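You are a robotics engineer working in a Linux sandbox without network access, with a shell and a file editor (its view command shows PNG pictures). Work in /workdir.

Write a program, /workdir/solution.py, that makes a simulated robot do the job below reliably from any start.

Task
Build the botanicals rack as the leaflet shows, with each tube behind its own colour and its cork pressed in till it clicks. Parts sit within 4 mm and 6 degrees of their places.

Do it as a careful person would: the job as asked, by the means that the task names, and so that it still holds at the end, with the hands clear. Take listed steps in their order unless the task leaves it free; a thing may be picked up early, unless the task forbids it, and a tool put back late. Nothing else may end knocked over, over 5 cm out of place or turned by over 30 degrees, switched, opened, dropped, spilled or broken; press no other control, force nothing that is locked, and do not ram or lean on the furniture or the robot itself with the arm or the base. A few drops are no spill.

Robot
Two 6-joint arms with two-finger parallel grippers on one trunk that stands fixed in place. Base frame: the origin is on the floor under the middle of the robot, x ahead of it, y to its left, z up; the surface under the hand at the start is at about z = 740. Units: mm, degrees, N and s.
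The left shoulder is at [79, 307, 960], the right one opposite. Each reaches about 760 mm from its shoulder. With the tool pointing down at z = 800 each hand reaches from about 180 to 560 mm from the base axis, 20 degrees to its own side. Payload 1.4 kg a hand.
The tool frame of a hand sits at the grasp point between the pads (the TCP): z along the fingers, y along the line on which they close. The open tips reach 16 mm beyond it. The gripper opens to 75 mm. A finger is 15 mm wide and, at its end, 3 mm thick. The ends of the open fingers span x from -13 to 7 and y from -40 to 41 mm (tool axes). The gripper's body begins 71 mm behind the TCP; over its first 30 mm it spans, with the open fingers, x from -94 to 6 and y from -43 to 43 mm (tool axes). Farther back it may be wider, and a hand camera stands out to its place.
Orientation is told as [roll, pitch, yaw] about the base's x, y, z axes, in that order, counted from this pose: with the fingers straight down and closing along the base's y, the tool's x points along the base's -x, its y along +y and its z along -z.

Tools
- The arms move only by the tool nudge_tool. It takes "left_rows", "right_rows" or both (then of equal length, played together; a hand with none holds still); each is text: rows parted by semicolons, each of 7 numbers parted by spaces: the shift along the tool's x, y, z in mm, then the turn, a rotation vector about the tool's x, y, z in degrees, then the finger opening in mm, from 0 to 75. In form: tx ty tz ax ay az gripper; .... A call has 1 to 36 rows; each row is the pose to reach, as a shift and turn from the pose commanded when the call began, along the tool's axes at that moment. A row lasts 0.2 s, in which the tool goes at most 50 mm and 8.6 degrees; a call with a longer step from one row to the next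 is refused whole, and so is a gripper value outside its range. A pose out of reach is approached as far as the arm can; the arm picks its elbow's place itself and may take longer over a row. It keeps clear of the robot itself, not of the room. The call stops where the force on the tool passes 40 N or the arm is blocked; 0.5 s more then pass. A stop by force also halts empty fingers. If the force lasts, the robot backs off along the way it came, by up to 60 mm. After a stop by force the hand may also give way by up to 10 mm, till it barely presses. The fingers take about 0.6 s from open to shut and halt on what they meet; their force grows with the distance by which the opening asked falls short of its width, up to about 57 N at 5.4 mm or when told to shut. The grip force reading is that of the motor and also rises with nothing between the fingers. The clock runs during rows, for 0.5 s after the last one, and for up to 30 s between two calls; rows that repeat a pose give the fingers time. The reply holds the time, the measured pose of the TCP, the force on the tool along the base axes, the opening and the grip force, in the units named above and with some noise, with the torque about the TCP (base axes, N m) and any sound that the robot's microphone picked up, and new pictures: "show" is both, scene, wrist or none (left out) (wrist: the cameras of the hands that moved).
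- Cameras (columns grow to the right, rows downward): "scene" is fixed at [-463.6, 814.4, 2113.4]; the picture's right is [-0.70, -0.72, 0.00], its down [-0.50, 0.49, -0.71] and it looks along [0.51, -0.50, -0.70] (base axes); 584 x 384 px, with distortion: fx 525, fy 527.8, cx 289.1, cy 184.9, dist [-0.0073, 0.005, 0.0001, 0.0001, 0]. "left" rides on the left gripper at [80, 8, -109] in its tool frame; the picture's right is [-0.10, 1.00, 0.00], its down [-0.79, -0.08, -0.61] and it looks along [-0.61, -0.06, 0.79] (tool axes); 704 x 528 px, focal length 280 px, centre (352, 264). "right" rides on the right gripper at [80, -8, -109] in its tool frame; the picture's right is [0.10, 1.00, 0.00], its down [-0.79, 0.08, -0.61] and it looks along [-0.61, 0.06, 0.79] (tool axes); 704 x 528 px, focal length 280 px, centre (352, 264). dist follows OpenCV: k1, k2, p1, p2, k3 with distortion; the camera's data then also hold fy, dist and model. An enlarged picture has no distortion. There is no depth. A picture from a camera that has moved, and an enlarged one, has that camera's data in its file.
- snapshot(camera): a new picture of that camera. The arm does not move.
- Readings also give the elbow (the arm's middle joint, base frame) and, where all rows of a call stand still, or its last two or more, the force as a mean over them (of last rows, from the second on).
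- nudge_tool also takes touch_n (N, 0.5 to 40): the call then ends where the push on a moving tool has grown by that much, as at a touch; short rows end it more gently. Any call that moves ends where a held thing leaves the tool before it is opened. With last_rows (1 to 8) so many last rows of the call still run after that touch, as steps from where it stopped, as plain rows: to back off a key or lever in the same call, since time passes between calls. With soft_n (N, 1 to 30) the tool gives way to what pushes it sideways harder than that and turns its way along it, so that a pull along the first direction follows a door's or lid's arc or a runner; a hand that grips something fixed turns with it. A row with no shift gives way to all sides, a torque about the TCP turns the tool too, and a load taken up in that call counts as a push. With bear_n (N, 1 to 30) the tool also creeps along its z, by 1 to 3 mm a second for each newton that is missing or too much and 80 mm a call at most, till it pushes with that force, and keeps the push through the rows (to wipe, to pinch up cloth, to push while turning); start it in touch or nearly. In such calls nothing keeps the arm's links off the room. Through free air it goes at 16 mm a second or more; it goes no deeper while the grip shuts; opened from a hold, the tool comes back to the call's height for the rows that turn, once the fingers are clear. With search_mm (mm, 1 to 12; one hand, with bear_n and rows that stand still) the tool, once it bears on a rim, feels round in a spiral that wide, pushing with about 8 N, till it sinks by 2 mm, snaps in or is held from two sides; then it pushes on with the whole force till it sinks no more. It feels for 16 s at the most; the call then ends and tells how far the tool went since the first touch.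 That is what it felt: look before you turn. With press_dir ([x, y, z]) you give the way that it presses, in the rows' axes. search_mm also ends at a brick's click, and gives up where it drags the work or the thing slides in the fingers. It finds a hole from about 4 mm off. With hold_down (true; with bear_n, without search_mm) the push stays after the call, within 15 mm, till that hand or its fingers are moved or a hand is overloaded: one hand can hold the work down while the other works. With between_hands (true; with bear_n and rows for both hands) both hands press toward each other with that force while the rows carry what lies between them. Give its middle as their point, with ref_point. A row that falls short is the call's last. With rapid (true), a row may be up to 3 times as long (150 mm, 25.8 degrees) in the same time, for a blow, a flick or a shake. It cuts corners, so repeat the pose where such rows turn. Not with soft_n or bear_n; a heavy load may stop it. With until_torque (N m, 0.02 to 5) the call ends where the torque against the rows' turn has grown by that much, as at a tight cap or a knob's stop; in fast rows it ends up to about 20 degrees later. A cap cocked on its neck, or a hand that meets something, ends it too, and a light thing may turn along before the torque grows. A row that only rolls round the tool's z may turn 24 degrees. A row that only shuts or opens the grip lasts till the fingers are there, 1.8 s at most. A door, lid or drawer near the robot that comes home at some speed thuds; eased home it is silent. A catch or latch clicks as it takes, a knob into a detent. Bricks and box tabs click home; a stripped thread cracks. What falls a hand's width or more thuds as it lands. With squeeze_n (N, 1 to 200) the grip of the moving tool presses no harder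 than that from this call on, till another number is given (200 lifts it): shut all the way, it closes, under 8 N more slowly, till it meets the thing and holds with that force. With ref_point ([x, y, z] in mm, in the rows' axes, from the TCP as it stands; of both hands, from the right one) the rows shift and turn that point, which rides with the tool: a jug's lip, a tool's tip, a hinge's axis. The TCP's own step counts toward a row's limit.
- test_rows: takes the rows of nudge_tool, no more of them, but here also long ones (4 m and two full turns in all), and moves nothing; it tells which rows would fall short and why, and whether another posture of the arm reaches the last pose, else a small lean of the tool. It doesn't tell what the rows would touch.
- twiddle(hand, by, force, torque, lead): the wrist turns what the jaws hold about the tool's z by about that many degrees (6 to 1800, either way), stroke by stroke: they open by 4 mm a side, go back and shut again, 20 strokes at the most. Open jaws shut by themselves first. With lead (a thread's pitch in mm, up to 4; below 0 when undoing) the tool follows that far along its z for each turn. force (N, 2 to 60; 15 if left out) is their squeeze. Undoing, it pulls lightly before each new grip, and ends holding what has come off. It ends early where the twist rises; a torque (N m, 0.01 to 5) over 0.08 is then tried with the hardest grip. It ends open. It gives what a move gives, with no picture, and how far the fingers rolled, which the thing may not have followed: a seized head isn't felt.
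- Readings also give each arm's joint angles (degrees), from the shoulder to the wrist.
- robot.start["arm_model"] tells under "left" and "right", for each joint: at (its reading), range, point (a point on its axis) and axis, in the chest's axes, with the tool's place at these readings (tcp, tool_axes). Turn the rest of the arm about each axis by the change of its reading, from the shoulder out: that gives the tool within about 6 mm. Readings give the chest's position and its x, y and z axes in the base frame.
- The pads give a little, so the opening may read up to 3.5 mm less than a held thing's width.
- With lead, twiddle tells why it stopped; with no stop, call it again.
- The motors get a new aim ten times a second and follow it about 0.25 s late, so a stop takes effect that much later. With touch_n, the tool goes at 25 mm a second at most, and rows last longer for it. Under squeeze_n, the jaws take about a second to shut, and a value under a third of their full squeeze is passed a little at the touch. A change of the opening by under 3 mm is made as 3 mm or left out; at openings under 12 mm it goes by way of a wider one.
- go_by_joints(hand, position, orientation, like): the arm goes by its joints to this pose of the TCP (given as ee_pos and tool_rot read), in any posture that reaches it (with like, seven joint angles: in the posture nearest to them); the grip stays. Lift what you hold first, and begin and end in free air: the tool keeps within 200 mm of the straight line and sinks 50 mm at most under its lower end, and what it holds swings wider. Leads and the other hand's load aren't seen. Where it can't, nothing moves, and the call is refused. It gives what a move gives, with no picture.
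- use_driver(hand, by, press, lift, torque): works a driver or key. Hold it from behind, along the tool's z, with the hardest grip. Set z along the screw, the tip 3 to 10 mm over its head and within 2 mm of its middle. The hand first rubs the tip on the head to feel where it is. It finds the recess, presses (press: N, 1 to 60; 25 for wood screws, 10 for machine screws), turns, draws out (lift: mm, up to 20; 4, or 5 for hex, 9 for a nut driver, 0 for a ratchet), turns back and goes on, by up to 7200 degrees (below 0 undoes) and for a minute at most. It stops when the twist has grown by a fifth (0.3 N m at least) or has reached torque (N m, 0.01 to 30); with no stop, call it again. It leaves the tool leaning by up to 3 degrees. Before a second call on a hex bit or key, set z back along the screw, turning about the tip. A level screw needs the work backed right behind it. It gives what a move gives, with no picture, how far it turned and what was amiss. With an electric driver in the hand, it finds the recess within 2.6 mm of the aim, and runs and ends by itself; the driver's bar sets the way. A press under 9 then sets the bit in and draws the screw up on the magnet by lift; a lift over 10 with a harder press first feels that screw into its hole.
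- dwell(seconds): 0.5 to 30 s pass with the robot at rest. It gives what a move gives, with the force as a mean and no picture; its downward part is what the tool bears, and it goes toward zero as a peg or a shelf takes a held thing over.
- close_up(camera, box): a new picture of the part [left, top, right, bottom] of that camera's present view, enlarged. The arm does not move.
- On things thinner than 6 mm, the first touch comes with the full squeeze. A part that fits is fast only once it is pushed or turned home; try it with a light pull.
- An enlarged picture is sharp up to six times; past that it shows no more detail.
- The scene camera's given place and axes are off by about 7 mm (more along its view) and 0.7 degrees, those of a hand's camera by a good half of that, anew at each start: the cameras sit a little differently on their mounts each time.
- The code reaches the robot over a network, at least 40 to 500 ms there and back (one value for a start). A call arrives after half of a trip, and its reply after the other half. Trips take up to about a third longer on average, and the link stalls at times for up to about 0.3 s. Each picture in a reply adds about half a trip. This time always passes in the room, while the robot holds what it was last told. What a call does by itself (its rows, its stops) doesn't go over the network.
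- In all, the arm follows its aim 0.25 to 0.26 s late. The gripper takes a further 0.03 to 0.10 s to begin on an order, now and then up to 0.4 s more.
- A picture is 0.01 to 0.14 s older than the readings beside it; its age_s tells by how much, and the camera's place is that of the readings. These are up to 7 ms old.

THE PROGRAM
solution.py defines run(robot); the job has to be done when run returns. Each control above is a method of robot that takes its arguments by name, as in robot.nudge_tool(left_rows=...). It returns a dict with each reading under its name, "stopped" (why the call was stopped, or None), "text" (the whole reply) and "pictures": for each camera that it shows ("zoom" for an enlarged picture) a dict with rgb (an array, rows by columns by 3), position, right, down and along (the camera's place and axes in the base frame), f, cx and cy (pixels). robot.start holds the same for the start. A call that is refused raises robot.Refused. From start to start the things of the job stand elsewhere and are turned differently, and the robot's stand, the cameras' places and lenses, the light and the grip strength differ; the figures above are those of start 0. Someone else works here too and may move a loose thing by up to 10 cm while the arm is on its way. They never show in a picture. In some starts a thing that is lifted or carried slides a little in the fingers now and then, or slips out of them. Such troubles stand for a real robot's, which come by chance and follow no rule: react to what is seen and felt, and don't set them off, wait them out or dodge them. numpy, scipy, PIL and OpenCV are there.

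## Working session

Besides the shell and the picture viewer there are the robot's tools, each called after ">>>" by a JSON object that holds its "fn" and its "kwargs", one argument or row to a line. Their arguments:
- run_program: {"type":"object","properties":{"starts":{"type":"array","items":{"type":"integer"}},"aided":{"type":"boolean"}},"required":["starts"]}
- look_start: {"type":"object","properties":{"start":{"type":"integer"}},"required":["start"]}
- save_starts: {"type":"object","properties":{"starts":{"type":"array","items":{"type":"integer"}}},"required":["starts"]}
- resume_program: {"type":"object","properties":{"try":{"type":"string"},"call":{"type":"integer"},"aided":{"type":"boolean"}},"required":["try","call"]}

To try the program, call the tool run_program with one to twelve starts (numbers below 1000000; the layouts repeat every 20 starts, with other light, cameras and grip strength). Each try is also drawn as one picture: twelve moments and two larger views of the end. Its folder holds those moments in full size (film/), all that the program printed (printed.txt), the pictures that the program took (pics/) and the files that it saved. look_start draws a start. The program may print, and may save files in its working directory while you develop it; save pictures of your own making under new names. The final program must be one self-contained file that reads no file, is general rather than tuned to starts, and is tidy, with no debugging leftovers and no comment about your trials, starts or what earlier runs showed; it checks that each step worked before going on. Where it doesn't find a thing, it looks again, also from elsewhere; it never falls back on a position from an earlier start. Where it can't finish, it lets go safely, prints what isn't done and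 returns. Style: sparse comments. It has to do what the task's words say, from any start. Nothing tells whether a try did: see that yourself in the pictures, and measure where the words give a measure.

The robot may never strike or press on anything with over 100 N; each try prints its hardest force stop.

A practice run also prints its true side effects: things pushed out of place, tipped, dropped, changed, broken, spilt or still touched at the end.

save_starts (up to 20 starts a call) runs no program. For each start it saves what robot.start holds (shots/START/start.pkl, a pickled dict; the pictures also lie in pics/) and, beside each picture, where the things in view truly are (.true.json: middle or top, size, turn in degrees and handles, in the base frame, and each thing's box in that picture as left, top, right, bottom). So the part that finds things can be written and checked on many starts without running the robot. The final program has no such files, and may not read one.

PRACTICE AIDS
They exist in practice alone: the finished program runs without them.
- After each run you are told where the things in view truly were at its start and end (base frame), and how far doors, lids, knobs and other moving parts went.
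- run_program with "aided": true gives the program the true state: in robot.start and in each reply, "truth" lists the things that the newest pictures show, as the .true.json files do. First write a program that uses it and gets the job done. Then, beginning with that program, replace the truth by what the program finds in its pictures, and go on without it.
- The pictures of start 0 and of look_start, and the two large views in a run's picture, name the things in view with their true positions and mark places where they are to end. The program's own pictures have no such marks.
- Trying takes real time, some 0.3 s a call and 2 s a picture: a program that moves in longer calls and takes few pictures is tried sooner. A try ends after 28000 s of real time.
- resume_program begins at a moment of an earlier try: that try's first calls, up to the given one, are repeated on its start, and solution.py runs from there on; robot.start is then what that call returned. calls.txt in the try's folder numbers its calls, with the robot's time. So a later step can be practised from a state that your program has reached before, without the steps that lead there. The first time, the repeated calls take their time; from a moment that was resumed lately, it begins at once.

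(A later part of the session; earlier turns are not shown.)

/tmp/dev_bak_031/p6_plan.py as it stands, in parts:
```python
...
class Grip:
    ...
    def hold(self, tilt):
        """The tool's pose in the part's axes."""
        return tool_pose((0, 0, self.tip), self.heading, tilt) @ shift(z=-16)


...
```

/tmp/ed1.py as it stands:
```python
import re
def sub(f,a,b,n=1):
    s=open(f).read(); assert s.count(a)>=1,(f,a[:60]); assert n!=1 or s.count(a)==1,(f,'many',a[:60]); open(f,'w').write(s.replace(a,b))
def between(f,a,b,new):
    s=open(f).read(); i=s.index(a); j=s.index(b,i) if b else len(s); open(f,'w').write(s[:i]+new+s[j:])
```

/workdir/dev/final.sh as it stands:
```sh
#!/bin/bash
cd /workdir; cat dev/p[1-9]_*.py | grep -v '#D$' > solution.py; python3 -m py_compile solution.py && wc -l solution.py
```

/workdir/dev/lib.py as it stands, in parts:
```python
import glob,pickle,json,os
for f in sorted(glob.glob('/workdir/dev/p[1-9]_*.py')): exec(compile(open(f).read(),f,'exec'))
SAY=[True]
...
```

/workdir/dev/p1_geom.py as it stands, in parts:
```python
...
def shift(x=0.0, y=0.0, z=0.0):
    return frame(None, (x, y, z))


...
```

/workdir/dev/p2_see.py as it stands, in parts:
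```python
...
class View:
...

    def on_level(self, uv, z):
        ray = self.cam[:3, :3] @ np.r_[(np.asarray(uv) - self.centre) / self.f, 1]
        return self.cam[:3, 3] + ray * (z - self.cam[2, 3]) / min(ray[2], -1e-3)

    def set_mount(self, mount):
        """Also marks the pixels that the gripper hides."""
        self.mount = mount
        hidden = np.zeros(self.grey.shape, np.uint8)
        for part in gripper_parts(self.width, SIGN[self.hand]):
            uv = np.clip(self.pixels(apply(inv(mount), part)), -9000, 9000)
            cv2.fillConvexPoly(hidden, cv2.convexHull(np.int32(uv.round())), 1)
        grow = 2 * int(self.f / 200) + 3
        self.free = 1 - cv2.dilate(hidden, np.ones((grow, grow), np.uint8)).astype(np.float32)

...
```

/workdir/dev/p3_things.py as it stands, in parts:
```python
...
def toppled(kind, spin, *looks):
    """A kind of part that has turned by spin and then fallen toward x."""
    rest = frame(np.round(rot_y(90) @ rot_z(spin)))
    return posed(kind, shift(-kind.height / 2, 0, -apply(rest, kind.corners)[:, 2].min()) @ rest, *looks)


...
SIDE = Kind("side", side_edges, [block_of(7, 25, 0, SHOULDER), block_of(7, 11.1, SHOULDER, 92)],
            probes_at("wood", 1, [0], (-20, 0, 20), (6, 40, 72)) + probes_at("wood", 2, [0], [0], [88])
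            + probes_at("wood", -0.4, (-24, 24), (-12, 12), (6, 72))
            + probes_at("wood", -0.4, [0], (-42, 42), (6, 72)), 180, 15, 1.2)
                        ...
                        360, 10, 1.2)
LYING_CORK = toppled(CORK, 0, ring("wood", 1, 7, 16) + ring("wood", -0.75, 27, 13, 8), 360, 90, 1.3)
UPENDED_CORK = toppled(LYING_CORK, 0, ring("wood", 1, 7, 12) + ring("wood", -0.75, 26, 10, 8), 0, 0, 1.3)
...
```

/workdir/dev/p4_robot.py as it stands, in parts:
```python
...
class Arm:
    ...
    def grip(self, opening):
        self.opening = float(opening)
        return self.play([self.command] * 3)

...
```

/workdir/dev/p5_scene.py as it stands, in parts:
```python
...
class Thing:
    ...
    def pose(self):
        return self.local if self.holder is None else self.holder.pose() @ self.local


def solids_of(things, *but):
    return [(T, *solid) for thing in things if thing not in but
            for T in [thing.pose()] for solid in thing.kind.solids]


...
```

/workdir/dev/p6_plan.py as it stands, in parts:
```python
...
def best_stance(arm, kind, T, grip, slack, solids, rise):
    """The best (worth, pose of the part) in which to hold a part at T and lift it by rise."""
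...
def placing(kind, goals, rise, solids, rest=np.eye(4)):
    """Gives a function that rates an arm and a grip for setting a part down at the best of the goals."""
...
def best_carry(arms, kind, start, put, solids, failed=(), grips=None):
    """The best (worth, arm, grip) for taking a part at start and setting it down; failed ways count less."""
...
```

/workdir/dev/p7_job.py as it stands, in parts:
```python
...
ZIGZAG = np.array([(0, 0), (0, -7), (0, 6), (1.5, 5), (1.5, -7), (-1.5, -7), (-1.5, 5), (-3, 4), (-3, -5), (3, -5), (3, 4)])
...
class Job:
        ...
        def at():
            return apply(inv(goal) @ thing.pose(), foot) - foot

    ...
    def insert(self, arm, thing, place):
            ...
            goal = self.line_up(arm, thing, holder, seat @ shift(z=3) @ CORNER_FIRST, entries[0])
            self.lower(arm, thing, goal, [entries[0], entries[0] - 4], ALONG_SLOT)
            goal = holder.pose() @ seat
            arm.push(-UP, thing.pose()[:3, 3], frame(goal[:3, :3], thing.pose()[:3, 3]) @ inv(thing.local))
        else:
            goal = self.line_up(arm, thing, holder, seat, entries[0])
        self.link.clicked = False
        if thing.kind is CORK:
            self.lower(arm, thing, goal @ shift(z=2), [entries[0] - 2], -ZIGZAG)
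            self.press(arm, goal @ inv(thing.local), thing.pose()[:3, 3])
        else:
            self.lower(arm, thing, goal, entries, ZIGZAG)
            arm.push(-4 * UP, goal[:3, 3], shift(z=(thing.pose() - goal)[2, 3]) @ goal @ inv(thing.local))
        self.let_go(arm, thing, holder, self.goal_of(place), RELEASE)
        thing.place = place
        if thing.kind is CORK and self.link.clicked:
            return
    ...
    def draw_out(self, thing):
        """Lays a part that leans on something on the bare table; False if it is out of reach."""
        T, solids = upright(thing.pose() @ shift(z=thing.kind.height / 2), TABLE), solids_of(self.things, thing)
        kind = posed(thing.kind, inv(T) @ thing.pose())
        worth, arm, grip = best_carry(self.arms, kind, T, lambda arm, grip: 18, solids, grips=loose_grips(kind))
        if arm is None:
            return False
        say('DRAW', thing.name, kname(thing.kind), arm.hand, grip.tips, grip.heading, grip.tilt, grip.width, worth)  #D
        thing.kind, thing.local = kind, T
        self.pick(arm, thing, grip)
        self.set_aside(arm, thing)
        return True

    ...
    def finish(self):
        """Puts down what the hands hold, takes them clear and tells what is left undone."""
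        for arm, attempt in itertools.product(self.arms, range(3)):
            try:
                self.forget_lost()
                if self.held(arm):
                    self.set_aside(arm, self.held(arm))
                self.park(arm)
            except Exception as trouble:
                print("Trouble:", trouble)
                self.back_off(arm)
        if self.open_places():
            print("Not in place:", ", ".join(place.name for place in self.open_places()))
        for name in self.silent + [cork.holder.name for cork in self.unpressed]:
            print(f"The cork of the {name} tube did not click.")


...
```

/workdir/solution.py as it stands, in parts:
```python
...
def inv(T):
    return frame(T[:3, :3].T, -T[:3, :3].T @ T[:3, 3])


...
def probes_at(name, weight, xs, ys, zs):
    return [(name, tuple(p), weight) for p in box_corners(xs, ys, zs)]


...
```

```bash
cd /workdir; sed -n '/^def search/,$p' dev/p2_see.py; cat dev/p6_plan.py
```

```text
def search(views, probes, low, high, step, yaws, count=3, apart=25):
    """Best (score, pose) places for a thing, told by probes (colour, point, weight)."""
    pad = int(max(norm(p[:2]) for _, p, _ in probes) / step) + 2
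    shape = np.int32((np.array(high) - low) / step) + 1
    levels = {}
    for name, z in {(name, p[2]) for name, p, _ in probes}:
        total, votes = 0, 0
        for view in views:
            uv, seen = view.level(TABLE + z, np.array(low) - pad * step, tuple(shape + 2 * pad), step)
            total, votes = total + view.colour(name, uv) * seen, votes + seen
        levels[name, z] = total / np.maximum(votes, 1)
    scores = np.zeros((len(yaws), *shape), np.float32)
    for score, yaw in zip(scores, yaws):
        cells = np.int32(np.round(apply(frame(rot_z(yaw)), [p for _, p, _ in probes]) / step)) + pad
        for (name, p, weight), (i, j, _) in zip(probes, cells):
            score += weight * levels[name, p[2]][i:i + shape[0], j:j + shape[1]]
    best, turn = cv2.GaussianBlur(scores.max(0), (0, 0), 0.7), scores.argmax(0)
    found = []
    for _ in range(count):
        i, j = np.unravel_index(best.argmax(), best.shape)
        found.append((best[i, j] / sum(abs(w) for _, _, w in probes),
                      standing(low[0] + i * step, low[1] + j * step, yaws[turn[i, j]])))
        cv2.circle(best, (int(j), int(i)), int(apart / step), -1e3, -1)
    return found


def probes_at(name, weight, xs, ys, zs):
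    return [(name, tuple(p), weight) for p in box_corners(xs, ys, zs)]


# ------------------------------------------------------ the camera's mount

FINGER_OUTLINE = (
    (-1, -1, [[6.07, -3.28, 11.87], [5.99, -5.07, 2.0], [6.18, -7.51, -12.47], [6.21, -19.4, -41.1]]),
    (-1, 1, [[9.13, -0.66, 14.13], [-4.3, -0.22, 15.53], [-17.85, -0.36, 1.24], [-37.33, -1.68, -20.17]]),
    (1, 1, [[5.91, 3.03, 11.82], [5.94, 6.9, -9.99], [6.16, 7.48, -13.09], [6.12, 13.92, -28.36],
            [5.99, 22.12, -47.59]]),
    (1, -1, [[4.49, 0.03, 15.63], [-5.03, -0.07, 15.44], [-17.83, -0.1, 0.69], [-30.99, 0.83, -13.56],
             [-39.91, 1.43, -23.57]]))


def finger_edges(width, hand):
    rows = []
    for side, out, corners in FINGER_OUTLINE:
        corners = (np.array(corners) + [0, side * width / 2, 0]) * [1, SIGN[hand], 1]
        rows += [line(a, b, (0, out * SIGN[hand], 0), DARK, 3, 0.5) for a, b in zip(corners, corners[1:])]
    return np.vstack(rows)


def fit_mount(views, nominal):
    """The camera's pose in the tool's axes, from the open fingers' outline."""
    edges = finger_edges(np.mean([v.width for v in views]), views[0].hand)
    shifts = box_corners(np.arange(-11, 12), np.arange(-11, 12), np.arange(-22, 23, 2))
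    X = apply(inv(nominal), edges[:, :3])
    score = 0
    for view in views:
        uv = view.pixels(X)
        along = unit(view.pixels(apply(inv(nominal), edges[:, :3] + edges[:, 3:6])) - uv)
        out = along[:, ::-1] * [1, -1]
        out *= 2 * np.sign(out[:, :1] * edges[:, 7:8])
        light = np.log(cv2.GaussianBlur(view.grey, (0, 0), 1.2) + 10)
        moved_to = (view.pixels(X - some[:, None]) for some in np.array_split(shifts, 23))
        score = score + np.hstack([np.clip(sample(light, uv + out) - sample(light, uv - out), -0.3, 0.6).mean(1)
                                   for uv in moved_to])
    guess = nominal @ shift(*shifts[score.argmax()])
    for view in views:
        view.cam, view.free = np.eye(4), None
    return inv(fit_pose(views, inv(guess), lambda eye: edges, spread(0.25, 8), (3, 2, 2)).T)


# ------------------------------------------------------ grips and routes

class Grip:
    """One way to hold a part across width, give or take play; tool is the tool's pose in the part's axes."""

    def __init__(self, tool, width, slack, weight, cost=0.0, play=3.5):
        self.tool, self.width, self.slack, self.weight, self.cost, self.play = tool, width, slack, weight, cost, play
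        self.tips = apply(tool, [0, 0, 16])
        self.heading = np.degrees(np.arctan2(-tool[0, 1], tool[1, 1]))
        self.tilt = np.degrees(np.arctan2(-tool[2, 0], -tool[2, 2]))

    def at(self, tool):
        return Grip(tool, self.width, self.slack, self.weight, self.cost, self.play)

    def holds(self, reading):
        return abs(reading + 1.5 - self.width) < self.play


def upright_grips(width, slack, weight, height, heading, tilts, best):
    return [Grip(tool_pose((0, 0, height), heading, tilt) @ shift(z=-16), width, slack, weight, abs(tilt - best) / 8)
            for tilt in tilts]


def righting_grips(width, slack, weight, xs, z):
    return [Grip(tool_pose((x, 0, z), heading, tilt) @ shift(z=-12), width, slack, weight, abs(tilt) / 20 + 3 * (x != xs[0]))
            for x in xs for heading in (0, 180)
            for tilt in ((0, -15, 15, -25, 30, -33, 40, -40, 45, -45, 50, 55) if x == xs[0] else (0, 15, -15))]


def loose_grips(kind):
    """Level grips on a part that leans, which may turn between the pads as they shut."""
    size, grips = np.ptp(kind.righted.corners, axis=0), []
    for x, heading, tilt in itertools.product((0, -18, 18, -36, 26), (0, 180), (0, 15, -15, 30)):
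        section = apply(kind.rest, box_corners([x], (-size[1] / 2, size[1] / 2), (0, size[2])))
        (x, y, z), width = section.mean(0), np.ptp(section[:, 1])
        low = min(section[section[:, 1].argmin(), 2], section[section[:, 1].argmax(), 2], z)
        for height, cost in ((low, 0), (z, 4)):
            grips.append(Grip(tool_pose((x, y, max(height - 5, 4.5)), heading, tilt) @ shift(z=-16), width, 16,
                              GRIPS[kind.righted][0].weight, cost + abs(tilt) / 20 + abs(x) / 12, max(width - 10, 3.5)))
    return grips


GRIPS = {
    SIDE: upright_grips(14, 22, 0.2, 54, 90, range(-10, 51, 10), 10),
    RAIL: upright_grips(50, 20, 0.8, 2, 0, range(-20, 31, 10), 0),
    TUBE: upright_grips(25, 16, 0.4, 100, 90, range(0, 66, 5), 15),
    PESTLE: upright_grips(25, 16, 1.7, 108, 90, range(0, 66, 5), 15),
    CORK: upright_grips(27, 20, 0, 14, 90, range(0, 46, 5), 10),
    FLAT_SIDE: righting_grips(50, 16, 0.2, (14, -12, -36), 8.5),
    EDGEWISE_SIDE: righting_grips(14, 22, 0.2, (10, -12, -36), 32),
    LYING_CORK: righting_grips(27, 20, 0, [5], 12.5),
    UPENDED_CORK: righting_grips(19.6, 20, 0, [0], 22.5),
    LYING_TUBE: righting_grips(25, 16, 0.4, (30, 0, -35), 11),
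    LYING_PESTLE: righting_grips(24.4, 16, 1.7, (20, 0, -25), 11),
}
RELEASE = 8.0


class Place:
    """Where a part belongs on its holder; entries are the heights of the openings on its way down."""

    def __init__(self, stage, name, holder, seat, entries):
        self.stage, self.name, self.holder, self.seat, self.entries = stage, name, holder, seat, entries
        self.kind = (SIDE, RAIL, TUBE, CORK, PESTLE)[stage]


RAIL_SEAT = SLOT_FLOOR + SHOULDER
TWO_HOLES = [RAIL_SEAT + 12 - HOLE_FLOOR, BASE_TOP - HOLE_FLOOR]
PLACES = ([Place(0, "side", "base", shift(x, 0, SLOT_FLOOR), [BASE_TOP - SLOT_FLOOR]) for x in (-SLOT_X, SLOT_X)]
          + [Place(1, "rail", "base", shift(z=RAIL_SEAT), [15])]
          + [Place(2, name, "base", shift(x, 0, HOLE_FLOOR), TWO_HOLES) for name, x in zip(LABELS[:5], HOLES)]
          + [Place(3, "cork", name, shift(z=114), [11]) for name in LABELS[:5]]
          + [Place(4, "white", "base", shift(HOLES[5], 0, HOLE_FLOOR), TWO_HOLES)])


@functools.cache
def hand_cloud(opening, sign):
    """Points spread over the gripper, its camera and the wrist."""
    pieces = [wireframe(part, 7 if i < 4 else 18) for i, part in enumerate(gripper_parts(opening, sign))]
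    pieces += [wireframe(box_corners((6, -64), side * (opening / 2 + np.array([14, 27])), [-46]), 7) for side in (-1, 1)]
    pieces.append(wireframe(box_corners((0, 104), (sign * 8 - 20, sign * 8 + 20), (-100, -135)), 20))
    pieces.append(box_corners((60, 88), (sign * 8 - 20, sign * 8 + 20), [-88]))
    pieces += [arc(-44, 0, z, 50, 0, n=14)[:, :3] for z in range(-110, -280, -25)]
    points = np.vstack(pieces)
    return points[np.unique(np.round(points / 3), axis=0, return_index=True)[1]]


def clearance(arm, T, opening, solids, most=30.0):
    """The gap between the hand at T and the things; all but the fingertips keep off the table."""
    cloud = hand_cloud(round(opening), SIGN[arm.hand])
    points = apply(T, cloud)
    return gap(solids, points, min(most, points[cloud[:, 2] < -20, 2].min() - TABLE))


def turned(kind, T):
    """The poses in which a part at T looks the same."""
    return [T @ frame(rot_z(turn)) for turn in range(0, 360, kind.period or 10)]


def best_stance(arm, kind, T, grip, slack, solids, rise):
    """The best (worth, pose of the part) in which to hold a part at T and lift it by rise."""
    options = []
    for pose in turned(kind, T):
        tool = pose @ grip.tool
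        bearing = np.degrees(np.arctan2(*(tool[:3, 3] - arm.chain.points[0])[1::-1]))
        askew = abs(wrap(yaw_of(tool) + 180 - bearing))
        room = min(arm.room(tool), arm.room(shift(z=rise) @ tool)) if askew < 112 else -1
        if room > 3:
            options.append((min(room, 16) / 2 - askew / 40, pose))
    best = (-np.inf, None)
    for worth, pose in sorted(options, key=lambda option: -option[0]):
        if worth + 10 < best[0]:
            break
        clear = clearance(arm, pose @ grip.tool, grip.width + slack, solids, 10)
        if clear > 1.5 and worth + clear > best[0]:
            hidden = hides(solids, (pose @ grip.tool @ arm.mount)[:3, 3], apply(pose, [grip.tips]))[0]
            best = max(best, (worth + clear - 2.5 * hidden, pose), key=lambda option: option[0])
    return best


def placing(kind, goals, rise, solids, rest=np.eye(4)):
    """Gives a function that rates an arm and a grip for setting a part down at the best of the goals."""
    @functools.cache
    def put(arm, grip):
        grip = grip.at(inv(rest) @ grip.tool)
        return max((best_stance(arm, kind, goal, grip, RELEASE, solids, rise)[0] for goal in goals if abs(grip.tilt) < 70),
                   default=-np.inf)
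    return put


def best_carry(arms, kind, start, put, solids, failed=(), grips=None):
    """The best (worth, arm, grip) for taking a part at start and setting it down; failed ways count less."""
    best = (-np.inf, None, None)
    for arm, grip in itertools.product(arms, grips or GRIPS[kind]):
        cost = grip.cost + 3 * sum(abs(grip.tilt - was.tilt) < 8 for used, was in failed if used is arm)
        if 1.4 * 18 - cost < best[0] or put(arm, grip) == -np.inf:
            continue
        take = best_stance(arm, kind, start, grip, grip.slack, solids, 60)[0]
        worth = min(take, put(arm, grip)) + 0.2 * (take + put(arm, grip)) - cost
        if worth > best[0]:
            best = (worth, arm, grip)
    return best


def free_spots(kind, ground, solids):
    """Poses in which a part can stand well clear of the others, inside the outline ground."""
    cloud, spots = cloud_of(kind), []
    for x, y, yaw in itertools.product(range(220, 620, 30), range(-500, 400, 30), range(0, kind.period or 1, 20)):
        T = standing(x, y, yaw)
        if all(cv2.pointPolygonTest(ground, tuple(p[:2]), False) > 0 for p in apply(T, kind.corners)):
            spots.append((gap(solids, apply(T, cloud), 28), T))
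    least = max([clear for clear, _ in spots] + [9]) - 3
    return [T for clear, T in spots if clear >= least]


def best_shove(arms, thing, things, ground):
    """The (arm, pose of the shut hand, shift) that pushes a part clear of the others; None if there is none."""
    T = upright(thing.pose() @ shift(z=thing.kind.height / 2), TABLE)
    cloud, own, others = apply(T, cloud_of(thing.kind)), solids_of([thing]), solids_of(things, thing)

    def gain(way):
        gaps = [gap(others, cloud + t * way, 20) for t in np.linspace(0, 1, 7)]
        inside = cv2.pointPolygonTest(ground, tuple(T[:2, 3] + way[:2]), False) > 0
        return gaps[-1] - gaps[0] - norm(way) / 20 if inside and min(gaps) > min(gaps[0], 1) - 1 else 0

    ways = [rot_z(yaw_of(T) + turn)[:, 0] * length for turn in range(0, 360, 15) for length in (25, 45, 70, 100, 130)]
    for way in sorted((way for way in ways if gain(way) > 3), key=gain, reverse=True):
        behind = (T[:3, 3] + 5 * UP - back * unit(way) for back in itertools.count(0, 2))
        tips = next(point for point in behind if gap(own, point[None], 20) > 13)
        way = way + 10 * unit(way)
        for tilt, turn, arm in itertools.product((0, 15, 30), (90, 270, 0, 180, 45, 135, 225, 315), arms):
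            tool = tool_pose(tips, np.degrees(np.arctan2(way[1], way[0])) + turn, tilt) @ shift(z=-16)
            poses = [shift(z=60) @ tool] + [shift(*(t * way)) @ tool for t in np.linspace(0, 1, 9)]
            if (all(arm.room(pose) > 6 and clearance(arm, pose, 0, others) > 3 for pose in poses)
                    and clearance(arm, tool, 0, own) > 3):
                return arm, tool, way
    return None


def raised(T, z):
    return shift(z=max(0, z - T[2, 3])) @ T


def route(arm, goal, cloud, solids):
    """Corners of a clear way to goal that starts and ends upright; None if there is none."""
    start = arm.pose()
    least = min(1, arm.room(start) - 0.5)

    def passable(A, B, margin):
        step = frame_step(inv(A) @ B)
        for t in np.linspace(0, 1, int(norm(step[3:]) / 20 + norm(step[:3]) / DEG / 8) + 2):
            T = between(A, B, t)
            points = apply(T, cloud)
            if arm.room(T) < least or points[:, 2].min() < TABLE + margin or gap(solids, points, margin) < margin:
                return False
        return True

    def column(T, margin):
        poses = []
        for lift in range(0, 280, 20):
            if arm.room(shift(z=lift) @ T) < least:
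                break
            if passable(shift(z=lift) @ T, shift(z=lift) @ T, margin):
                poses.append(shift(z=lift) @ T)
        return poses[:2] + poses[2::2][:3]

    def by_joints(A, B):
        a, b = (arm.calibration.angles(arm.hand, T) for T in (A, B))
        return [arm.calibration.actual(arm.hand, a + t * (b - a)) for t in (0.25, 0.5, 0.75)]

    def plain_ways(ups, downs):
        middle = between(start, goal, 0.5)
        inward = unit(arm.chain.points[0] - middle[:3, 3]) * [1, 1, 0]
        vias = [[raised(shift(*(inward * pull)) @ middle, z)] for pull in (0, 70, 140, -70) for z in (940, 1020)]
        return [[A, *via, B] for A in ups for B in downs for via in [[], *vias, by_joints(A, B)]]

    def detours(ups, downs):
        steps = [shift(*step) for step in itertools.product((-110, -55, 0, 55), (-70, 0, 70), (0, 60))]
        outs, ins = ([[T, step @ T] for T in ends[-1:] for step in steps] for ends in (ups, downs))
        return [first + last[::-1] for first in outs for last in ins]

    def length(way):
        return norm(np.diff([T[:3, 3] for T in [start, *way, goal]], axis=0), axis=1).sum() + 40 * len(way)

    for ways, margin in ((plain_ways, 22), (plain_ways, 12), (detours, 12), (plain_ways, 5), (detours, 5)):
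        known = {}
        for way in sorted(ways(column(start, margin), column(goal, margin)), key=length):
            for A, B in zip(way, way[1:]):
                if (id(A), id(B)) not in known:
                    known[id(A), id(B)] = passable(A, B, margin)
                if not known[id(A), id(B)]:
                    break
            else:
                return [B for A, B in zip([start] + way, way + [goal]) if norm(A - B) > 1e-6]
    return None
```

```bash
cd /workdir; cat > /tmp/e115.py <<'EOF'
import sys; sys.path.insert(0,'/tmp')
from ed1 import *
D='/workdir/dev/'
between(D+'p2_see.py','    def on_level','    def set_mount','')
sub(D+'p6_plan.py','shift(z=114), [11])','shift(z=113), [12])')
f=D+'p7_job.py'
sub(f,'goal @ shift(z=2), [entries[0] - 2], -ZIGZAG','goal @ shift(z=3), [entries[0] - 3], -ZIGZAG')
sub(f,'for arm, attempt in itertools.product(self.arms, range(3))','for arm, _ in itertools.product(self.arms, range(3))')
sub(f,'worth, arm, grip = best_carry(self.arms, kind, T, lambda','_, arm, grip = best_carry(self.arms, kind, T, lambda')
sub(f,'grip.tilt, grip.width, worth)  #D','grip.tilt, grip.width)  #D')
EOF
python3 /tmp/e115.py; grep -v '#D$' dev/p[1-9]_*.py -n | awk -F: '{l=$0; sub(/^[^:]*:[^:]*:/,"",l); if (length(l)>120) print $1":"$2":"l}'
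```

```text
dev/p3_things.py:167:FLAT_SIDE = toppled(SIDE, 0, probes_at("wood", 1, (-39, -8, 24), (-18, 0, 18), [10]) + probes_at("wood", 2, [39], [0], [10])
dev/p3_things.py:168:                    + probes_at("wood", -1, (-39, 24), (-38, 38), [7]) + probes_at("wood", -1, (-59, 46), (-22, 22), [7]),
dev/p3_things.py:170:EDGEWISE_SIDE = toppled(SIDE, 90, probes_at("wood", 1, (-39, -8, 24), [0], (6, 25, 45)) + probes_at("wood", 2, [40], [0], [28])
dev/p3_things.py:171:                        + probes_at("wood", -0.5, (-39, 24), (-24, 24), (4, 48)) + probes_at("wood", -1, (-62, 62), [0], (4, 48)),
dev/p5_scene.py:145:    """Whether a part at T reaches less than depth into the things; the leaflet's place is known too roughly for that."""
dev/p6_plan.py:27:    return [Grip(tool_pose((x, 0, z), heading, tilt) @ shift(z=-12), width, slack, weight, abs(tilt) / 20 + 3 * (x != xs[0]))
dev/p6_plan.py:82:    pieces += [wireframe(box_corners((6, -64), side * (opening / 2 + np.array([14, 27])), [-46]), 7) for side in (-1, 1)]
dev/p6_plan.py:128:        return max((best_stance(arm, kind, goal, grip, RELEASE, solids, rise)[0] for goal in goals if abs(grip.tilt) < 70),
dev/p7_job.py:17:ZIGZAG = np.array([(0, 0), (0, -7), (0, 6), (1.5, 5), (1.5, -7), (-1.5, -7), (-1.5, 5), (-3, 4), (-3, -5), (3, -5), (3, 4)])
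dev/p7_job.py:269:        starts = [seat] + [snap(views, seat @ shift(z=z), edges, BESIDE, solids, 1.5) for z in [0] + thing.place.entries]
dev/p7_job.py:403:        return best_stance(arm, thing.kind, T, arm.hold.at(inv(thing.local)), slack, solids_of(self.things, thing), rise)
dev/p7_job.py:600:                    worth, arm, grip = best_carry(self.arms, kind, thing.pose(), placing(kind, [spot], 60, solids), solids)
```

```bash
cd /workdir; cat > /tmp/e116.py <<'EOF'
import sys; sys.path.insert(0,'/tmp')
from ed1 import *
D='/workdir/dev/'
between(D+'p3_things.py','FLAT_SIDE = ','LYING_CORK = ','''FLAT_SIDE = toppled(SIDE, 0, probes_at("wood", 1, (-39, -8, 24), (-18, 0, 18), [10])
                    + probes_at("wood", 2, [39], [0], [10]) + probes_at("wood", -1, (-39, 24), (-38, 38), [7])
                    + probes_at("wood", -1, (-59, 46), (-22, 22), [7]), 360, 10, 1.2)
EDGEWISE_SIDE = toppled(SIDE, 90, probes_at("wood", 1, (-39, -8, 24), [0], (6, 25, 45))
                        + probes_at("wood", 2, [40], [0], [28]) + probes_at("wood", -0.5, (-39, 24), (-24, 24), (4, 48))
                        + probes_at("wood", -1, (-62, 62), [0], (4, 48)), 360, 10, 1.2)
''')
sub(D+'p5_scene.py',"into the things; the leaflet's place is known too roughly for that.","into the things; against the leaflet only its middle counts.")
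f=D+'p6_plan.py'
sub(f,'width, slack, weight, abs(tilt) / 20 + 3 * (x != xs[0]))','width, slack, weight,\n                 abs(tilt) / 20 + 3 * (x != xs[0]))')
sub(f,'[-46]), 7) for side in (-1, 1)]','[-46]), 7)\n               for side in (-1, 1)]')
sub(f,'''rise)[0] for goal in goals if abs(grip.tilt) < 70),
                   default=-np.inf)''','''rise)[0]
                    for goal in goals if abs(grip.tilt) < 70), default=-np.inf)''')
f=D+'p7_job.py'
sub(f,'(-1.5, -7), (-1.5, 5), (-3, 4)','(-1.5, -7), (-1.5, 5),\n                   (-3, 4)')
sub(f,'solids, 1.5) for z in [0] + thing.place.entries]','solids, 1.5)\n                           for z in [0] + thing.place.entries]')
sub(f,'''        return best_stance(arm, thing.kind, T, arm.hold.at(inv(thing.local)), slack, solids_of(self.things, thing), rise)''','''        grip = arm.hold.at(inv(thing.local))
        return best_stance(arm, thing.kind, T, grip, slack, solids_of(self.things, thing), rise)''')
sub(f,'''                    worth, arm, grip = best_carry(self.arms, kind, thing.pose(), placing(kind, [spot], 60, solids), solids)''','''                    there = placing(kind, [spot], 60, solids)
                    worth, arm, grip = best_carry(self.arms, kind, thing.pose(), there, solids)''')
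EOF
python3 /tmp/e116.py; dev/final.sh; awk 'length>120' solution.py; python3 /tmp/unused.py; grep -n "#" solution.py; grep -n "open(\|truth\|say(\|keep(" solution.py
```

```text
2180 solution.py
unused {'run', '__init__', '_'}
undefined {'refusal', 'trouble'}
search {'score'}
leaflet_edges {'eye'}
21:# ---------------------------------------------------------------- geometry
183:# ------------------------------------------------- pictures and edge fitting
184:# An edge sample is a row: point, direction, outward direction, kind of contrast.
526:# ------------------------------------------------------ the camera's mount
566:# ------------------------------------------------------------- the parts
567:# Each part's own frame stands in the middle of its underside.
761:# ------------------------------------------------------------- the arms
1009:# ------------------------------------------------------ where everything is
1218:# ------------------------------------------------------ grips and routes
1457:# ------------------------------------------------------------- the job
1553:    # ---- getting about
1600:    # ---- looking
1763:    # ---- handling
2019:    # ---- the order of work
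```

>>> {"fn": "run_program", "kwargs": {
  "starts": [200,201,202,203,204,205,206,207,208,209]
}}

```text
start 200: the program ran to its end; ended at 1426 s after 796 calls; force stops 0; side effects: none; picture: runs/044_start200/film.png
truly, at the start (base frame, mm): slate rack base middle [469.0, -28.0, 752.0], turned -102.0 degrees; rack side middle [399.0, 212.0, 786.0], turned -101.0 degrees; rack side middle [338.0, 322.0, 786.0], turned -100.0 degrees; holed rail middle [324.0, -119.0, 746.0], turned 94.0 degrees; juniper tube middle [536.0, -380.0, 807.0], turned -111.0 degrees; coriander tube middle [499.0, -307.0, 807.0], turned -111.0 degrees; pink pepper tube middle [516.0, -431.0, 807.0], turned -111.0 degrees; lemon peel tube middle [460.0, -410.0, 807.0], turned -111.0 degrees; cardamom tube middle [479.0, -359.0, 807.0], turned -111.0 degrees; pestle middle [555.0, -328.0, 813.0], turned -111.0 degrees; cork middle [337.0, 188.0, 753.0], turned -62.0 degrees; cork middle [569.0, 173.0, 753.0], turned 175.0 degrees; cork middle [431.0, 274.0, 753.0], turned -100.0 degrees; cork middle [485.0, 176.0, 753.0], turned -85.0 degrees; cork middle [508.0, 226.0, 753.0], turned -76.0 degrees; curing dish middle [372.0, -785.0, 758.0], turned -90.0 degrees
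truly, at the end (base frame, mm): slate rack base middle [469.0, -28.0, 752.0], turned -102.0 degrees; rack side middle [498.0, 109.0, 796.0], turned -102.0 degrees; rack side middle [438.0, -165.0, 796.0], turned 78.0 degrees; holed rail middle [468.0, -29.0, 832.0], turned 78.0 degrees; juniper tube middle [490.0, 75.0, 812.0], turned -62.0 degrees; coriander tube middle [481.0, 34.0, 812.0], turned -62.0 degrees; pink pepper tube middle [472.0, -7.0, 812.0], turned -63.0 degrees; lemon peel tube middle [463.0, -48.0, 812.0], turned -71.0 degrees; cardamom tube middle [454.0, -90.0, 812.0], turned -73.0 degrees; pestle middle [446.0, -132.0, 818.0], turned -52.0 degrees; cork middle [454.0, -90.0, 876.0], turned -94.0 degrees; cork middle [472.0, -7.0, 876.0], turned 164.0 degrees; cork middle [463.0, -48.0, 876.0], turned -143.0 degrees; cork middle [490.0, 75.0, 876.0], turned -19.0 degrees; cork middle [481.0, 34.0, 876.0], turned -87.0 degrees; filling block middle [507.0, -369.0, 758.0], turned -111.0 degrees

start 201: the program ran to its end; ended at 1358 s after 761 calls; force stops 0; side effects: none; picture: runs/044_start201/film.png
truly, at the start (base frame, mm): slate rack base middle [406.0, -49.0, 752.0], turned -96.0 degrees; rack side middle [323.0, 171.0, 786.0], turned -79.0 degrees; rack side middle [325.0, 299.0, 786.0], turned -63.0 degrees; holed rail middle [278.0, -20.0, 746.0], turned -92.0 degrees; juniper tube middle [459.0, -361.0, 807.0], turned -102.0 degrees; coriander tube middle [412.0, -295.0, 807.0], turned -102.0 degrees; pink pepper tube middle [448.0, -415.0, 807.0], turned -102.0 degrees; lemon peel tube middle [389.0, -402.0, 807.0], turned -102.0 degrees; cardamom tube middle [401.0, -348.0, 807.0], turned -102.0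 degrees; pestle middle [471.0, -307.0, 813.0], turned -102.0 degrees; cork middle [421.0, 175.0, 753.0], turned -99.0 degrees; cork middle [344.0, 225.0, 753.0], turned -81.0 degrees; cork middle [487.0, 331.0, 753.0], turned 104.0 degrees; cork middle [470.0, 166.0, 753.0], turned -98.0 degrees; cork middle [559.0, 265.0, 753.0], turned -75.0 degrees; filling block middle [430.0, -355.0, 758.0], turned -102.0 degrees
truly, at the end (base frame, mm): slate rack base middle [406.0, -49.0, 752.0], turned -96.0 degrees; rack side middle [420.0, 90.0, 796.0], turned -96.0 degrees; rack side middle [391.0, -189.0, 796.0], turned 84.0 degrees; holed rail middle [405.0, -50.0, 832.0], turned -96.0 degrees; juniper tube middle [416.0, 56.0, 812.0], turned -46.0 degrees; coriander tube middle [412.0, 14.0, 812.0], turned -57.0 degrees; pink pepper tube middle [408.0, -28.0, 812.0], turned -36.0 degrees; lemon peel tube middle [402.0, -70.0, 812.0], turned -55.0 degrees; cardamom tube middle [399.0, -111.0, 812.0], turned -76.0 degrees; pestle middle [394.0, -155.0, 818.0], turned -27.0 degrees; cork middle [408.0, -28.0, 876.0], turned -134.0 degrees; cork middle [412.0, 14.0, 876.0], turned -108.0 degrees; cork middle [402.0, -70.0, 876.0], turned 57.0 degrees; cork middle [399.0, -111.0, 876.0], turned -134.0 degrees; cork middle [416.0, 56.0, 876.0], turned 160.0 degrees; filling block middle [430.0, -355.0, 758.0], turned -102.0 degrees

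start 202: the program ran to its end; ended at 1356 s after 738 calls; force stops 0; side effects: none; picture: runs/044_start202/film.png
truly, at the start (base frame, mm): slate rack base middle [478.0, 29.0, 752.0], turned 71.0 degrees; rack side middle [315.0, 246.0, 786.0], turned -109.0 degrees; rack side middle [361.0, 323.0, 786.0], turned -79.0 degrees; holed rail middle [322.0, -136.0, 746.0], turned -93.0 degrees; juniper tube middle [546.0, -268.0, 807.0], turned -109.0 degrees; coriander tube middle [507.0, -197.0, 807.0], turned -109.0 degrees; pink pepper tube middle [527.0, -320.0, 807.0], turned -109.0 degrees; lemon peel tube middle [471.0, -300.0, 807.0], turned -109.0 degrees; cardamom tube middle [489.0, -248.0, 807.0], turned -109.0 degrees; pestle middle [564.0, -217.0, 813.0], turned -109.0 degrees; cork middle [435.0, 241.0, 753.0], turned -91.0 degrees; cork middle [459.0, 423.0, 753.0], turned 177.0 degrees; cork middle [575.0, 306.0, 753.0], turned -56.0 degrees; cork middle [522.0, 286.0, 753.0], turned -110.0 degrees; curing dish middle [372.0, -735.0, 758.0], turned -90.0 degrees; filling block middle [517.0, -258.0, 758.0], turned -109.0 degrees
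truly, at the end (base frame, mm): slate rack base middle [478.0, 29.0, 752.0], turned 71.0 degrees; rack side middle [523.0, 162.0, 796.0], turned -109.0 degrees; rack side middle [434.0, -103.0, 796.0], turned -108.0 degrees; holed rail middle [479.0, 29.0, 832.0], turned -109.0 degrees; juniper tube middle [444.0, -70.0, 812.0], turned -48.0 degrees; coriander tube middle [458.0, -30.0, 812.0], turned -89.0 degrees; pink pepper tube middle [472.0, 10.0, 812.0], turned -68.0 degrees; lemon peel tube middle [484.0, 49.0, 812.0], turned -71.0 degrees; cardamom tube middle [498.0, 90.0, 812.0], turned -60.0 degrees; pestle middle [511.0, 128.0, 818.0], turned -118.0 degrees; cork middle [472.0, 10.0, 876.0], turned -119.0 degrees; cork middle [444.0, -70.0, 876.0], turned -125.0 degrees; cork middle [498.0, 90.0, 876.0], turned 128.0 degrees; cork middle [458.0, -30.0, 876.0], turned -93.0 degrees; cork middle [484.0, 49.0, 876.0], turned -138.0 degrees; filling block middle [517.0, -258.0, 758.0], turned -109.0 degrees

start 203: the program ran to its end; ended at 1260 s after 712 calls; force stops 0; side effects: none; picture: runs/044_start203/film.png
truly, at the start (base frame, mm): slate rack base middle [424.0, -121.0, 752.0], turned 89.0 degrees; rack side middle [235.0, 138.0, 786.0], turned -94.0 degrees; rack side middle [248.0, 189.0, 786.0], turned -95.0 degrees; holed rail middle [273.0, -135.0, 746.0], turned 71.0 degrees; juniper tube middle [479.0, -459.0, 807.0], turned -84.0 degrees; coriander tube middle [413.0, -411.0, 807.0], turned -84.0 degrees; pink pepper tube middle [484.0, -514.0, 807.0], turned -84.0 degrees; lemon peel tube middle [424.0, -520.0, 807.0], turned -84.0 degrees; cardamom tube middle [419.0, -465.0, 807.0], turned -84.0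 degrees; pestle middle [473.0, -405.0, 813.0], turned -84.0 degrees; cork middle [301.0, 73.0, 753.0], turned -150.0 degrees; cork middle [358.0, 104.0, 753.0], turned -114.0 degrees; cork middle [322.0, 236.0, 753.0], turned -92.0 degrees; cork middle [531.0, 114.0, 753.0], turned -105.0 degrees; cork middle [425.0, 181.0, 753.0], turned -89.0 degrees; filling block middle [449.0, -462.0, 758.0], turned -84.0 degrees
truly, at the end (base frame, mm): slate rack base middle [424.0, -121.0, 752.0], turned 89.0 degrees; rack side middle [421.0, -261.0, 796.0], turned -91.0 degrees; rack side middle [428.0, 19.0, 796.0], turned -91.0 degrees; holed rail middle [425.0, -121.0, 832.0], turned 89.0 degrees; juniper tube middle [422.0, -227.0, 812.0], turned -32.0 degrees; coriander tube middle [424.0, -184.0, 812.0], turned -52.0 degrees; pink pepper tube middle [424.0, -141.0, 812.0], turned -41.0 degrees; lemon peel tube middle [425.0, -99.0, 812.0], turned -21.0 degrees; cardamom tube middle [426.0, -58.0, 812.0], turned -22.0 degrees; pestle middle [428.0, -17.0, 818.0], turned -82.0 degrees; cork middle [422.0, -227.0, 876.0], turned 159.0 degrees; cork middle [424.0, -184.0, 876.0], turned -156.0 degrees; cork middle [426.0, -58.0, 876.0], turned -23.0 degrees; cork middle [424.0, -141.0, 876.0], turned -135.0 degrees; cork middle [425.0, -99.0, 876.0], turned -121.0 degrees; filling block middle [449.0, -462.0, 758.0], turned -84.0 degrees

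start 204: the program ran to its end; ended at 1568 s after 808 calls; force stops 0; side effects: none; picture: runs/044_start204/film.png
truly, at the start (base frame, mm): slate rack base middle [413.0, -100.0, 752.0], turned -70.0 degrees; rack side middle [350.0, 120.0, 786.0], turned -130.0 degrees; rack side middle [267.0, 159.0, 786.0], turned -104.0 degrees; holed rail middle [259.0, -154.0, 746.0], turned -89.0 degrees; juniper tube middle [453.0, -392.0, 807.0], turned -83.0 degrees; coriander tube middle [387.0, -345.0, 807.0], turned -83.0 degrees; pink pepper tube middle [460.0, -446.0, 807.0], turned -83.0 degrees; lemon peel tube middle [401.0, -454.0, 807.0], turned -83.0 degrees; cardamom tube middle [394.0, -399.0, 807.0], turned -83.0 degrees; pestle middle [447.0, -337.0, 813.0], turned -83.0 degrees; cork middle [525.0, 171.0, 753.0], turned -64.0 degrees; cork middle [332.0, 186.0, 753.0], turned -61.0 degrees; cork middle [381.0, 281.0, 753.0], turned -88.0 degrees; cork middle [432.0, 207.0, 753.0], turned -101.0 degrees; cork middle [480.0, 277.0, 753.0], turned 9.0 degrees; filling block middle [424.0, -395.0, 758.0], turned -83.0 degrees
truly, at the end (base frame, mm): slate rack base middle [413.0, -100.0, 752.0], turned -70.0 degrees; rack side middle [365.0, 31.0, 796.0], turned -70.0 degrees; rack side middle [460.0, -233.0, 796.0], turned 110.0 degrees; holed rail middle [412.0, -101.0, 832.0], turned 110.0 degrees; juniper tube middle [376.0, -2.0, 812.0], turned -40.0 degrees; coriander tube middle [391.0, -42.0, 812.0], turned -30.0 degrees; pink pepper tube middle [404.0, -81.0, 812.0], turned -30.0 degrees; lemon peel tube middle [419.0, -120.0, 812.0], turned -19.0 degrees; cardamom tube middle [434.0, -160.0, 812.0], turned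 -51.0 degrees; pestle middle [449.0, -199.0, 818.0], turned -50.0 degrees; cork middle [376.0, -2.0, 876.0], turned -22.0 degrees; cork middle [434.0, -160.0, 876.0], turned -100.0 degrees; cork middle [391.0, -42.0, 876.0], turned -136.0 degrees; cork middle [419.0, -120.0, 876.0], turned -41.0 degrees; filling block middle [424.0, -395.0, 758.0], turned -83.0 degrees
Trouble: the rail is not where it was

start 205: the program ran to its end; ended at 1242 s after 780 calls; force stops 0; side effects: none; picture: runs/044_start205/film.png
truly, at the start (base frame, mm): slate rack base middle [465.0, 38.0, 752.0], turned -84.0 degrees; rack side middle [412.0, 266.0, 786.0], turned -88.0 degrees; rack side middle [316.0, 324.0, 786.0], turned -83.0 degrees; holed rail middle [326.0, 18.0, 746.0], turned -80.0 degrees; juniper tube middle [430.0, -278.0, 807.0], turned -99.0 degrees; coriander tube middle [380.0, -214.0, 807.0], turned -99.0 degrees; pink pepper tube middle [421.0, -332.0, 807.0], turned -99.0 degrees; lemon peel tube middle [362.0, -322.0, 807.0], turned -99.0 degrees; cardamom tube middle [371.0, -268.0, 807.0], turned -99.0 degrees; pestle middle [439.0, -223.0, 813.0], turned -99.0 degrees; cork middle [470.0, 236.0, 753.0], turned -84.0 degrees; cork middle [576.0, 238.0, 753.0], turned -77.0 degrees; cork middle [497.0, 383.0, 753.0], turned -97.0 degrees; cork middle [523.0, 275.0, 753.0], turned -58.0 degrees; filling block middle [401.0, -273.0, 758.0], turned -99.0 degrees; leaflet middle [661.0, -103.0, 873.0], turned -94.0 degrees
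truly, at the end (base frame, mm): slate rack base middle [465.0, 38.0, 752.0], turned -84.0 degrees; rack side middle [451.0, 177.0, 796.0], turned -84.0 degrees; rack side middle [479.0, -101.0, 796.0], turned -84.0 degrees; holed rail middle [465.0, 38.0, 832.0], turned -84.0 degrees; juniper tube middle [453.0, 143.0, 812.0], turned -134.0 degrees; coriander tube middle [458.0, 101.0, 812.0], turned -14.0 degrees; pink pepper tube middle [463.0, 58.0, 812.0], turned -54.0 degrees; lemon peel tube middle [467.0, 16.0, 812.0], turned -114.0 degrees; cardamom tube middle [472.0, -25.0, 812.0], turned -42.0 degrees; pestle middle [475.0, -68.0, 818.0], turned -44.0 degrees; cork middle [458.0, 101.0, 876.0], turned -8.0 degrees; cork middle [463.0, 58.0, 876.0], turned -102.0 degrees; cork middle [472.0, -25.0, 876.0], turned -141.0 degrees; cork middle [453.0, 143.0, 876.0], turned -76.0 degrees; cork middle [467.0, 16.0, 876.0], turned -92.0 degrees; filling block middle [401.0, -273.0, 758.0], turned -99.0 degrees

start 206: the program ran to its end; ended at 1375 s after 765 calls; force stops 0; side effects: none; picture: runs/044_start206/film.png
truly, at the start (base frame, mm): slate rack base middle [494.0, -12.0, 752.0], turned -122.0 degrees; rack side middle [357.0, 220.0, 786.0], turned -79.0 degrees; rack side middle [404.0, 295.0, 786.0], turned -66.0 degrees; holed rail middle [322.0, 11.0, 746.0], turned 92.0 degrees; juniper tube middle [447.0, -360.0, 807.0], turned -91.0 degrees; coriander tube middle [389.0, -304.0, 807.0], turned -91.0 degrees; pink pepper tube middle [446.0, -415.0, 807.0], turned -91.0 degrees; lemon peel tube middle [386.0, -414.0, 807.0], turned -91.0 degrees; cardamom tube middle [387.0, -359.0, 807.0], turned -91.0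 degrees; pestle middle [449.0, -305.0, 813.0], turned -91.0 degrees; cork middle [428.0, 194.0, 753.0], turned -99.0 degrees; cork middle [476.0, 227.0, 753.0], turned -95.0 degrees; cork middle [600.0, 361.0, 753.0], turned -42.0 degrees; cork middle [566.0, 218.0, 753.0], turned -91.0 degrees; cork middle [544.0, 337.0, 753.0], turned -95.0 degrees; filling block middle [417.0, -359.0, 758.0], turned -91.0 degrees
truly, at the end (base frame, mm): slate rack base middle [494.0, -12.0, 752.0], turned -122.0 degrees; rack side middle [567.0, 107.0, 796.0], turned -122.0 degrees; rack side middle [420.0, -130.0, 796.0], turned -122.0 degrees; holed rail middle [494.0, -12.0, 832.0], turned 58.0 degrees; juniper tube middle [549.0, 78.0, 812.0], turned -63.0 degrees; coriander tube middle [526.0, 43.0, 812.0], turned 0.0 degrees; pink pepper tube middle [504.0, 7.0, 812.0], turned -35.0 degrees; lemon peel tube middle [481.0, -29.0, 812.0], turned -41.0 degrees; cardamom tube middle [460.0, -65.0, 812.0], turned -50.0 degrees; pestle middle [439.0, -100.0, 818.0], turned -32.0 degrees; cork middle [504.0, 7.0, 876.0], turned -111.0 degrees; cork middle [481.0, -29.0, 876.0], turned -126.0 degrees; cork middle [526.0, 43.0, 876.0], turned -84.0 degrees; cork middle [460.0, -65.0, 876.0], turned -123.0 degrees; cork middle [549.0, 78.0, 876.0], turned -117.0 degrees; filling block middle [417.0, -359.0, 758.0], turned -91.0 degrees

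start 207: the program ran to its end; ended at 1331 s after 730 calls; force stops 0; side effects: none; picture: runs/044_start207/film.png
truly, at the start (base frame, mm): slate rack base middle [366.0, -41.0, 752.0], turned -95.0 degrees; rack side middle [253.0, 161.0, 786.0], turned -108.0 degrees; rack side middle [305.0, 266.0, 786.0], turned -67.0 degrees; holed rail middle [231.0, -35.0, 746.0], turned -94.0 degrees; juniper tube middle [360.0, -322.0, 807.0], turned -54.0 degrees; coriander tube middle [279.0, -312.0, 807.0], turned -54.0 degrees; pink pepper tube middle [392.0, -367.0, 807.0], turned -54.0 degrees; lemon peel tube middle [343.0, -402.0, 807.0], turned -54.0 degrees; cardamom tube middle [311.0, -357.0, 807.0], turned -54.0 degrees; pestle middle [327.0, -277.0, 813.0], turned -54.0 degrees; cork middle [319.0, 210.0, 753.0], turned -85.0 degrees; cork middle [401.0, 174.0, 753.0], turned -107.0 degrees; cork middle [376.0, 345.0, 753.0], turned -109.0 degrees; cork middle [481.0, 259.0, 753.0], turned 129.0 degrees; cork middle [316.0, 155.0, 753.0], turned -96.0 degrees; filling block middle [335.0, -339.0, 758.0], turned -54.0 degrees
truly, at the end (base frame, mm): slate rack base middle [366.0, -41.0, 752.0], turned -95.0 degrees; rack side middle [355.0, -180.0, 796.0], turned -95.0 degrees; rack side middle [377.0, 99.0, 796.0], turned -95.0 degrees; holed rail middle [366.0, -41.0, 832.0], turned -94.0 degrees; juniper tube middle [374.0, 64.0, 812.0], turned -44.0 degrees; coriander tube middle [370.0, 22.0, 812.0], turned -85.0 degrees; pink pepper tube middle [368.0, -19.0, 812.0], turned -24.0 degrees; lemon peel tube middle [365.0, -61.0, 812.0], turned -3.0 degrees; cardamom tube middle [362.0, -103.0, 812.0], turned -25.0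 degrees; pestle middle [357.0, -145.0, 818.0], turned 15.0 degrees; cork middle [368.0, -19.0, 876.0], turned -110.0 degrees; cork middle [370.0, 22.0, 876.0], turned 168.0 degrees; cork middle [365.0, -61.0, 876.0], turned -174.0 degrees; cork middle [362.0, -103.0, 876.0], turned 84.0 degrees; cork middle [374.0, 64.0, 876.0], turned -82.0 degrees; filling block middle [335.0, -339.0, 758.0], turned -54.0 degrees

start 208: the program ran to its end; ended at 1545 s after 783 calls; force stops 0; side effects: none; picture: runs/044_start208/film.png
truly, at the start (base frame, mm): slate rack base middle [482.0, -58.0, 752.0], turned -92.0 degrees; rack side middle [345.0, 181.0, 786.0], turned -116.0 degrees; rack side middle [329.0, 243.0, 786.0], turned -96.0 degrees; holed rail middle [343.0, -44.0, 746.0], turned -95.0 degrees; juniper tube middle [414.0, -353.0, 807.0], turned -83.0 degrees; coriander tube middle [348.0, -306.0, 807.0], turned -83.0 degrees; pink pepper tube middle [421.0, -408.0, 807.0], turned -83.0 degrees; lemon peel tube middle [361.0, -415.0, 807.0], turned -83.0 degrees; cardamom tube middle [355.0, -360.0, 807.0], turned -83.0 degrees; pestle middle [408.0, -299.0, 813.0], turned -83.0 degrees; cork middle [403.0, 173.0, 753.0], turned -89.0 degrees; cork middle [440.0, 225.0, 753.0], turned -74.0 degrees; cork middle [445.0, 352.0, 753.0], turned -120.0 degrees; cork middle [476.0, 163.0, 753.0], turned -100.0 degrees; cork middle [540.0, 184.0, 753.0], turned -101.0 degrees; filling block middle [384.0, -357.0, 758.0], turned -83.0 degrees
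truly, at the end (base frame, mm): slate rack base middle [482.0, -58.0, 752.0], turned -92.0 degrees; rack side middle [486.0, 82.0, 796.0], turned -92.0 degrees; rack side middle [478.0, -198.0, 796.0], turned 88.0 degrees; holed rail middle [482.0, -58.0, 832.0], turned -92.0 degrees; juniper tube middle [484.0, 47.0, 812.0], turned -63.0 degrees; coriander tube middle [483.0, 6.0, 812.0], turned 15.0 degrees; pink pepper tube middle [482.0, -36.0, 812.0], turned -40.0 degrees; lemon peel tube middle [482.0, -78.0, 812.0], turned -30.0 degrees; cardamom tube middle [480.0, -121.0, 812.0], turned -51.0 degrees; pestle middle [479.0, -163.0, 818.0], turned -62.0 degrees; cork middle [480.0, -121.0, 876.0], turned -120.0 degrees; cork middle [482.0, -36.0, 876.0], turned -106.0 degrees; cork middle [483.0, 6.0, 876.0], turned -161.0 degrees; cork middle [484.0, 47.0, 876.0], turned -133.0 degrees; cork middle [482.0, -78.0, 876.0], turned -133.0 degrees; filling block middle [384.0, -357.0, 758.0], turned -83.0 degrees

start 209: the program ran to its end; ended at 1207 s after 775 calls; force stops 0; side effects: none; picture: runs/044_start209/film.png
truly, at the start (base frame, mm): slate rack base middle [500.0, 30.0, 752.0], turned 74.0 degrees; rack side middle [380.0, 263.0, 786.0], turned -58.0 degrees; rack side middle [393.0, 314.0, 786.0], turned -77.0 degrees; holed rail middle [335.0, -46.0, 746.0], turned -89.0 degrees; juniper tube middle [491.0, -270.0, 807.0], turned -114.0 degrees; coriander tube middle [459.0, -195.0, 807.0], turned -114.0 degrees; pink pepper tube middle [468.0, -320.0, 807.0], turned -114.0 degrees; lemon peel tube middle [413.0, -295.0, 807.0], turned -114.0 degrees; cardamom tube middle [436.0, -245.0, 807.0], turned -114.0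 degrees; pestle middle [513.0, -219.0, 813.0], turned -114.0 degrees; cork middle [377.0, 187.0, 753.0], turned 12.0 degrees; cork middle [459.0, 259.0, 753.0], turned -91.0 degrees; cork middle [504.0, 401.0, 753.0], turned -98.0 degrees; cork middle [607.0, 273.0, 753.0], turned -91.0 degrees; cork middle [560.0, 362.0, 753.0], turned -59.0 degrees; curing dish middle [372.0, -735.0, 758.0], turned -90.0 degrees
truly, at the end (base frame, mm): slate rack base middle [500.0, 30.0, 752.0], turned 74.0 degrees; rack side middle [461.0, -104.0, 796.0], turned -106.0 degrees; rack side middle [539.0, 165.0, 796.0], turned -106.0 degrees; holed rail middle [500.0, 30.0, 832.0], turned -106.0 degrees; juniper tube middle [471.0, -72.0, 812.0], turned -86.0 degrees; coriander tube middle [483.0, -31.0, 812.0], turned -96.0 degrees; pink pepper tube middle [494.0, 11.0, 812.0], turned -72.0 degrees; lemon peel tube middle [505.0, 51.0, 812.0], turned -119.0 degrees; cardamom tube middle [516.0, 91.0, 813.0], turned -36.0 degrees; pestle middle [529.0, 130.0, 818.0], turned -95.0 degrees; cork middle [471.0, -72.0, 876.0], turned -15.0 degrees; cork middle [505.0, 51.0, 876.0], turned -107.0 degrees; cork middle [494.0, 11.0, 876.0], turned -143.0 degrees; cork middle [517.0, 91.0, 876.0], turned -117.0 degrees; cork middle [483.0, -31.0, 876.0], turned -105.0 degrees; filling block middle [463.0, -257.0, 758.0], turned -114.0 degrees
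```

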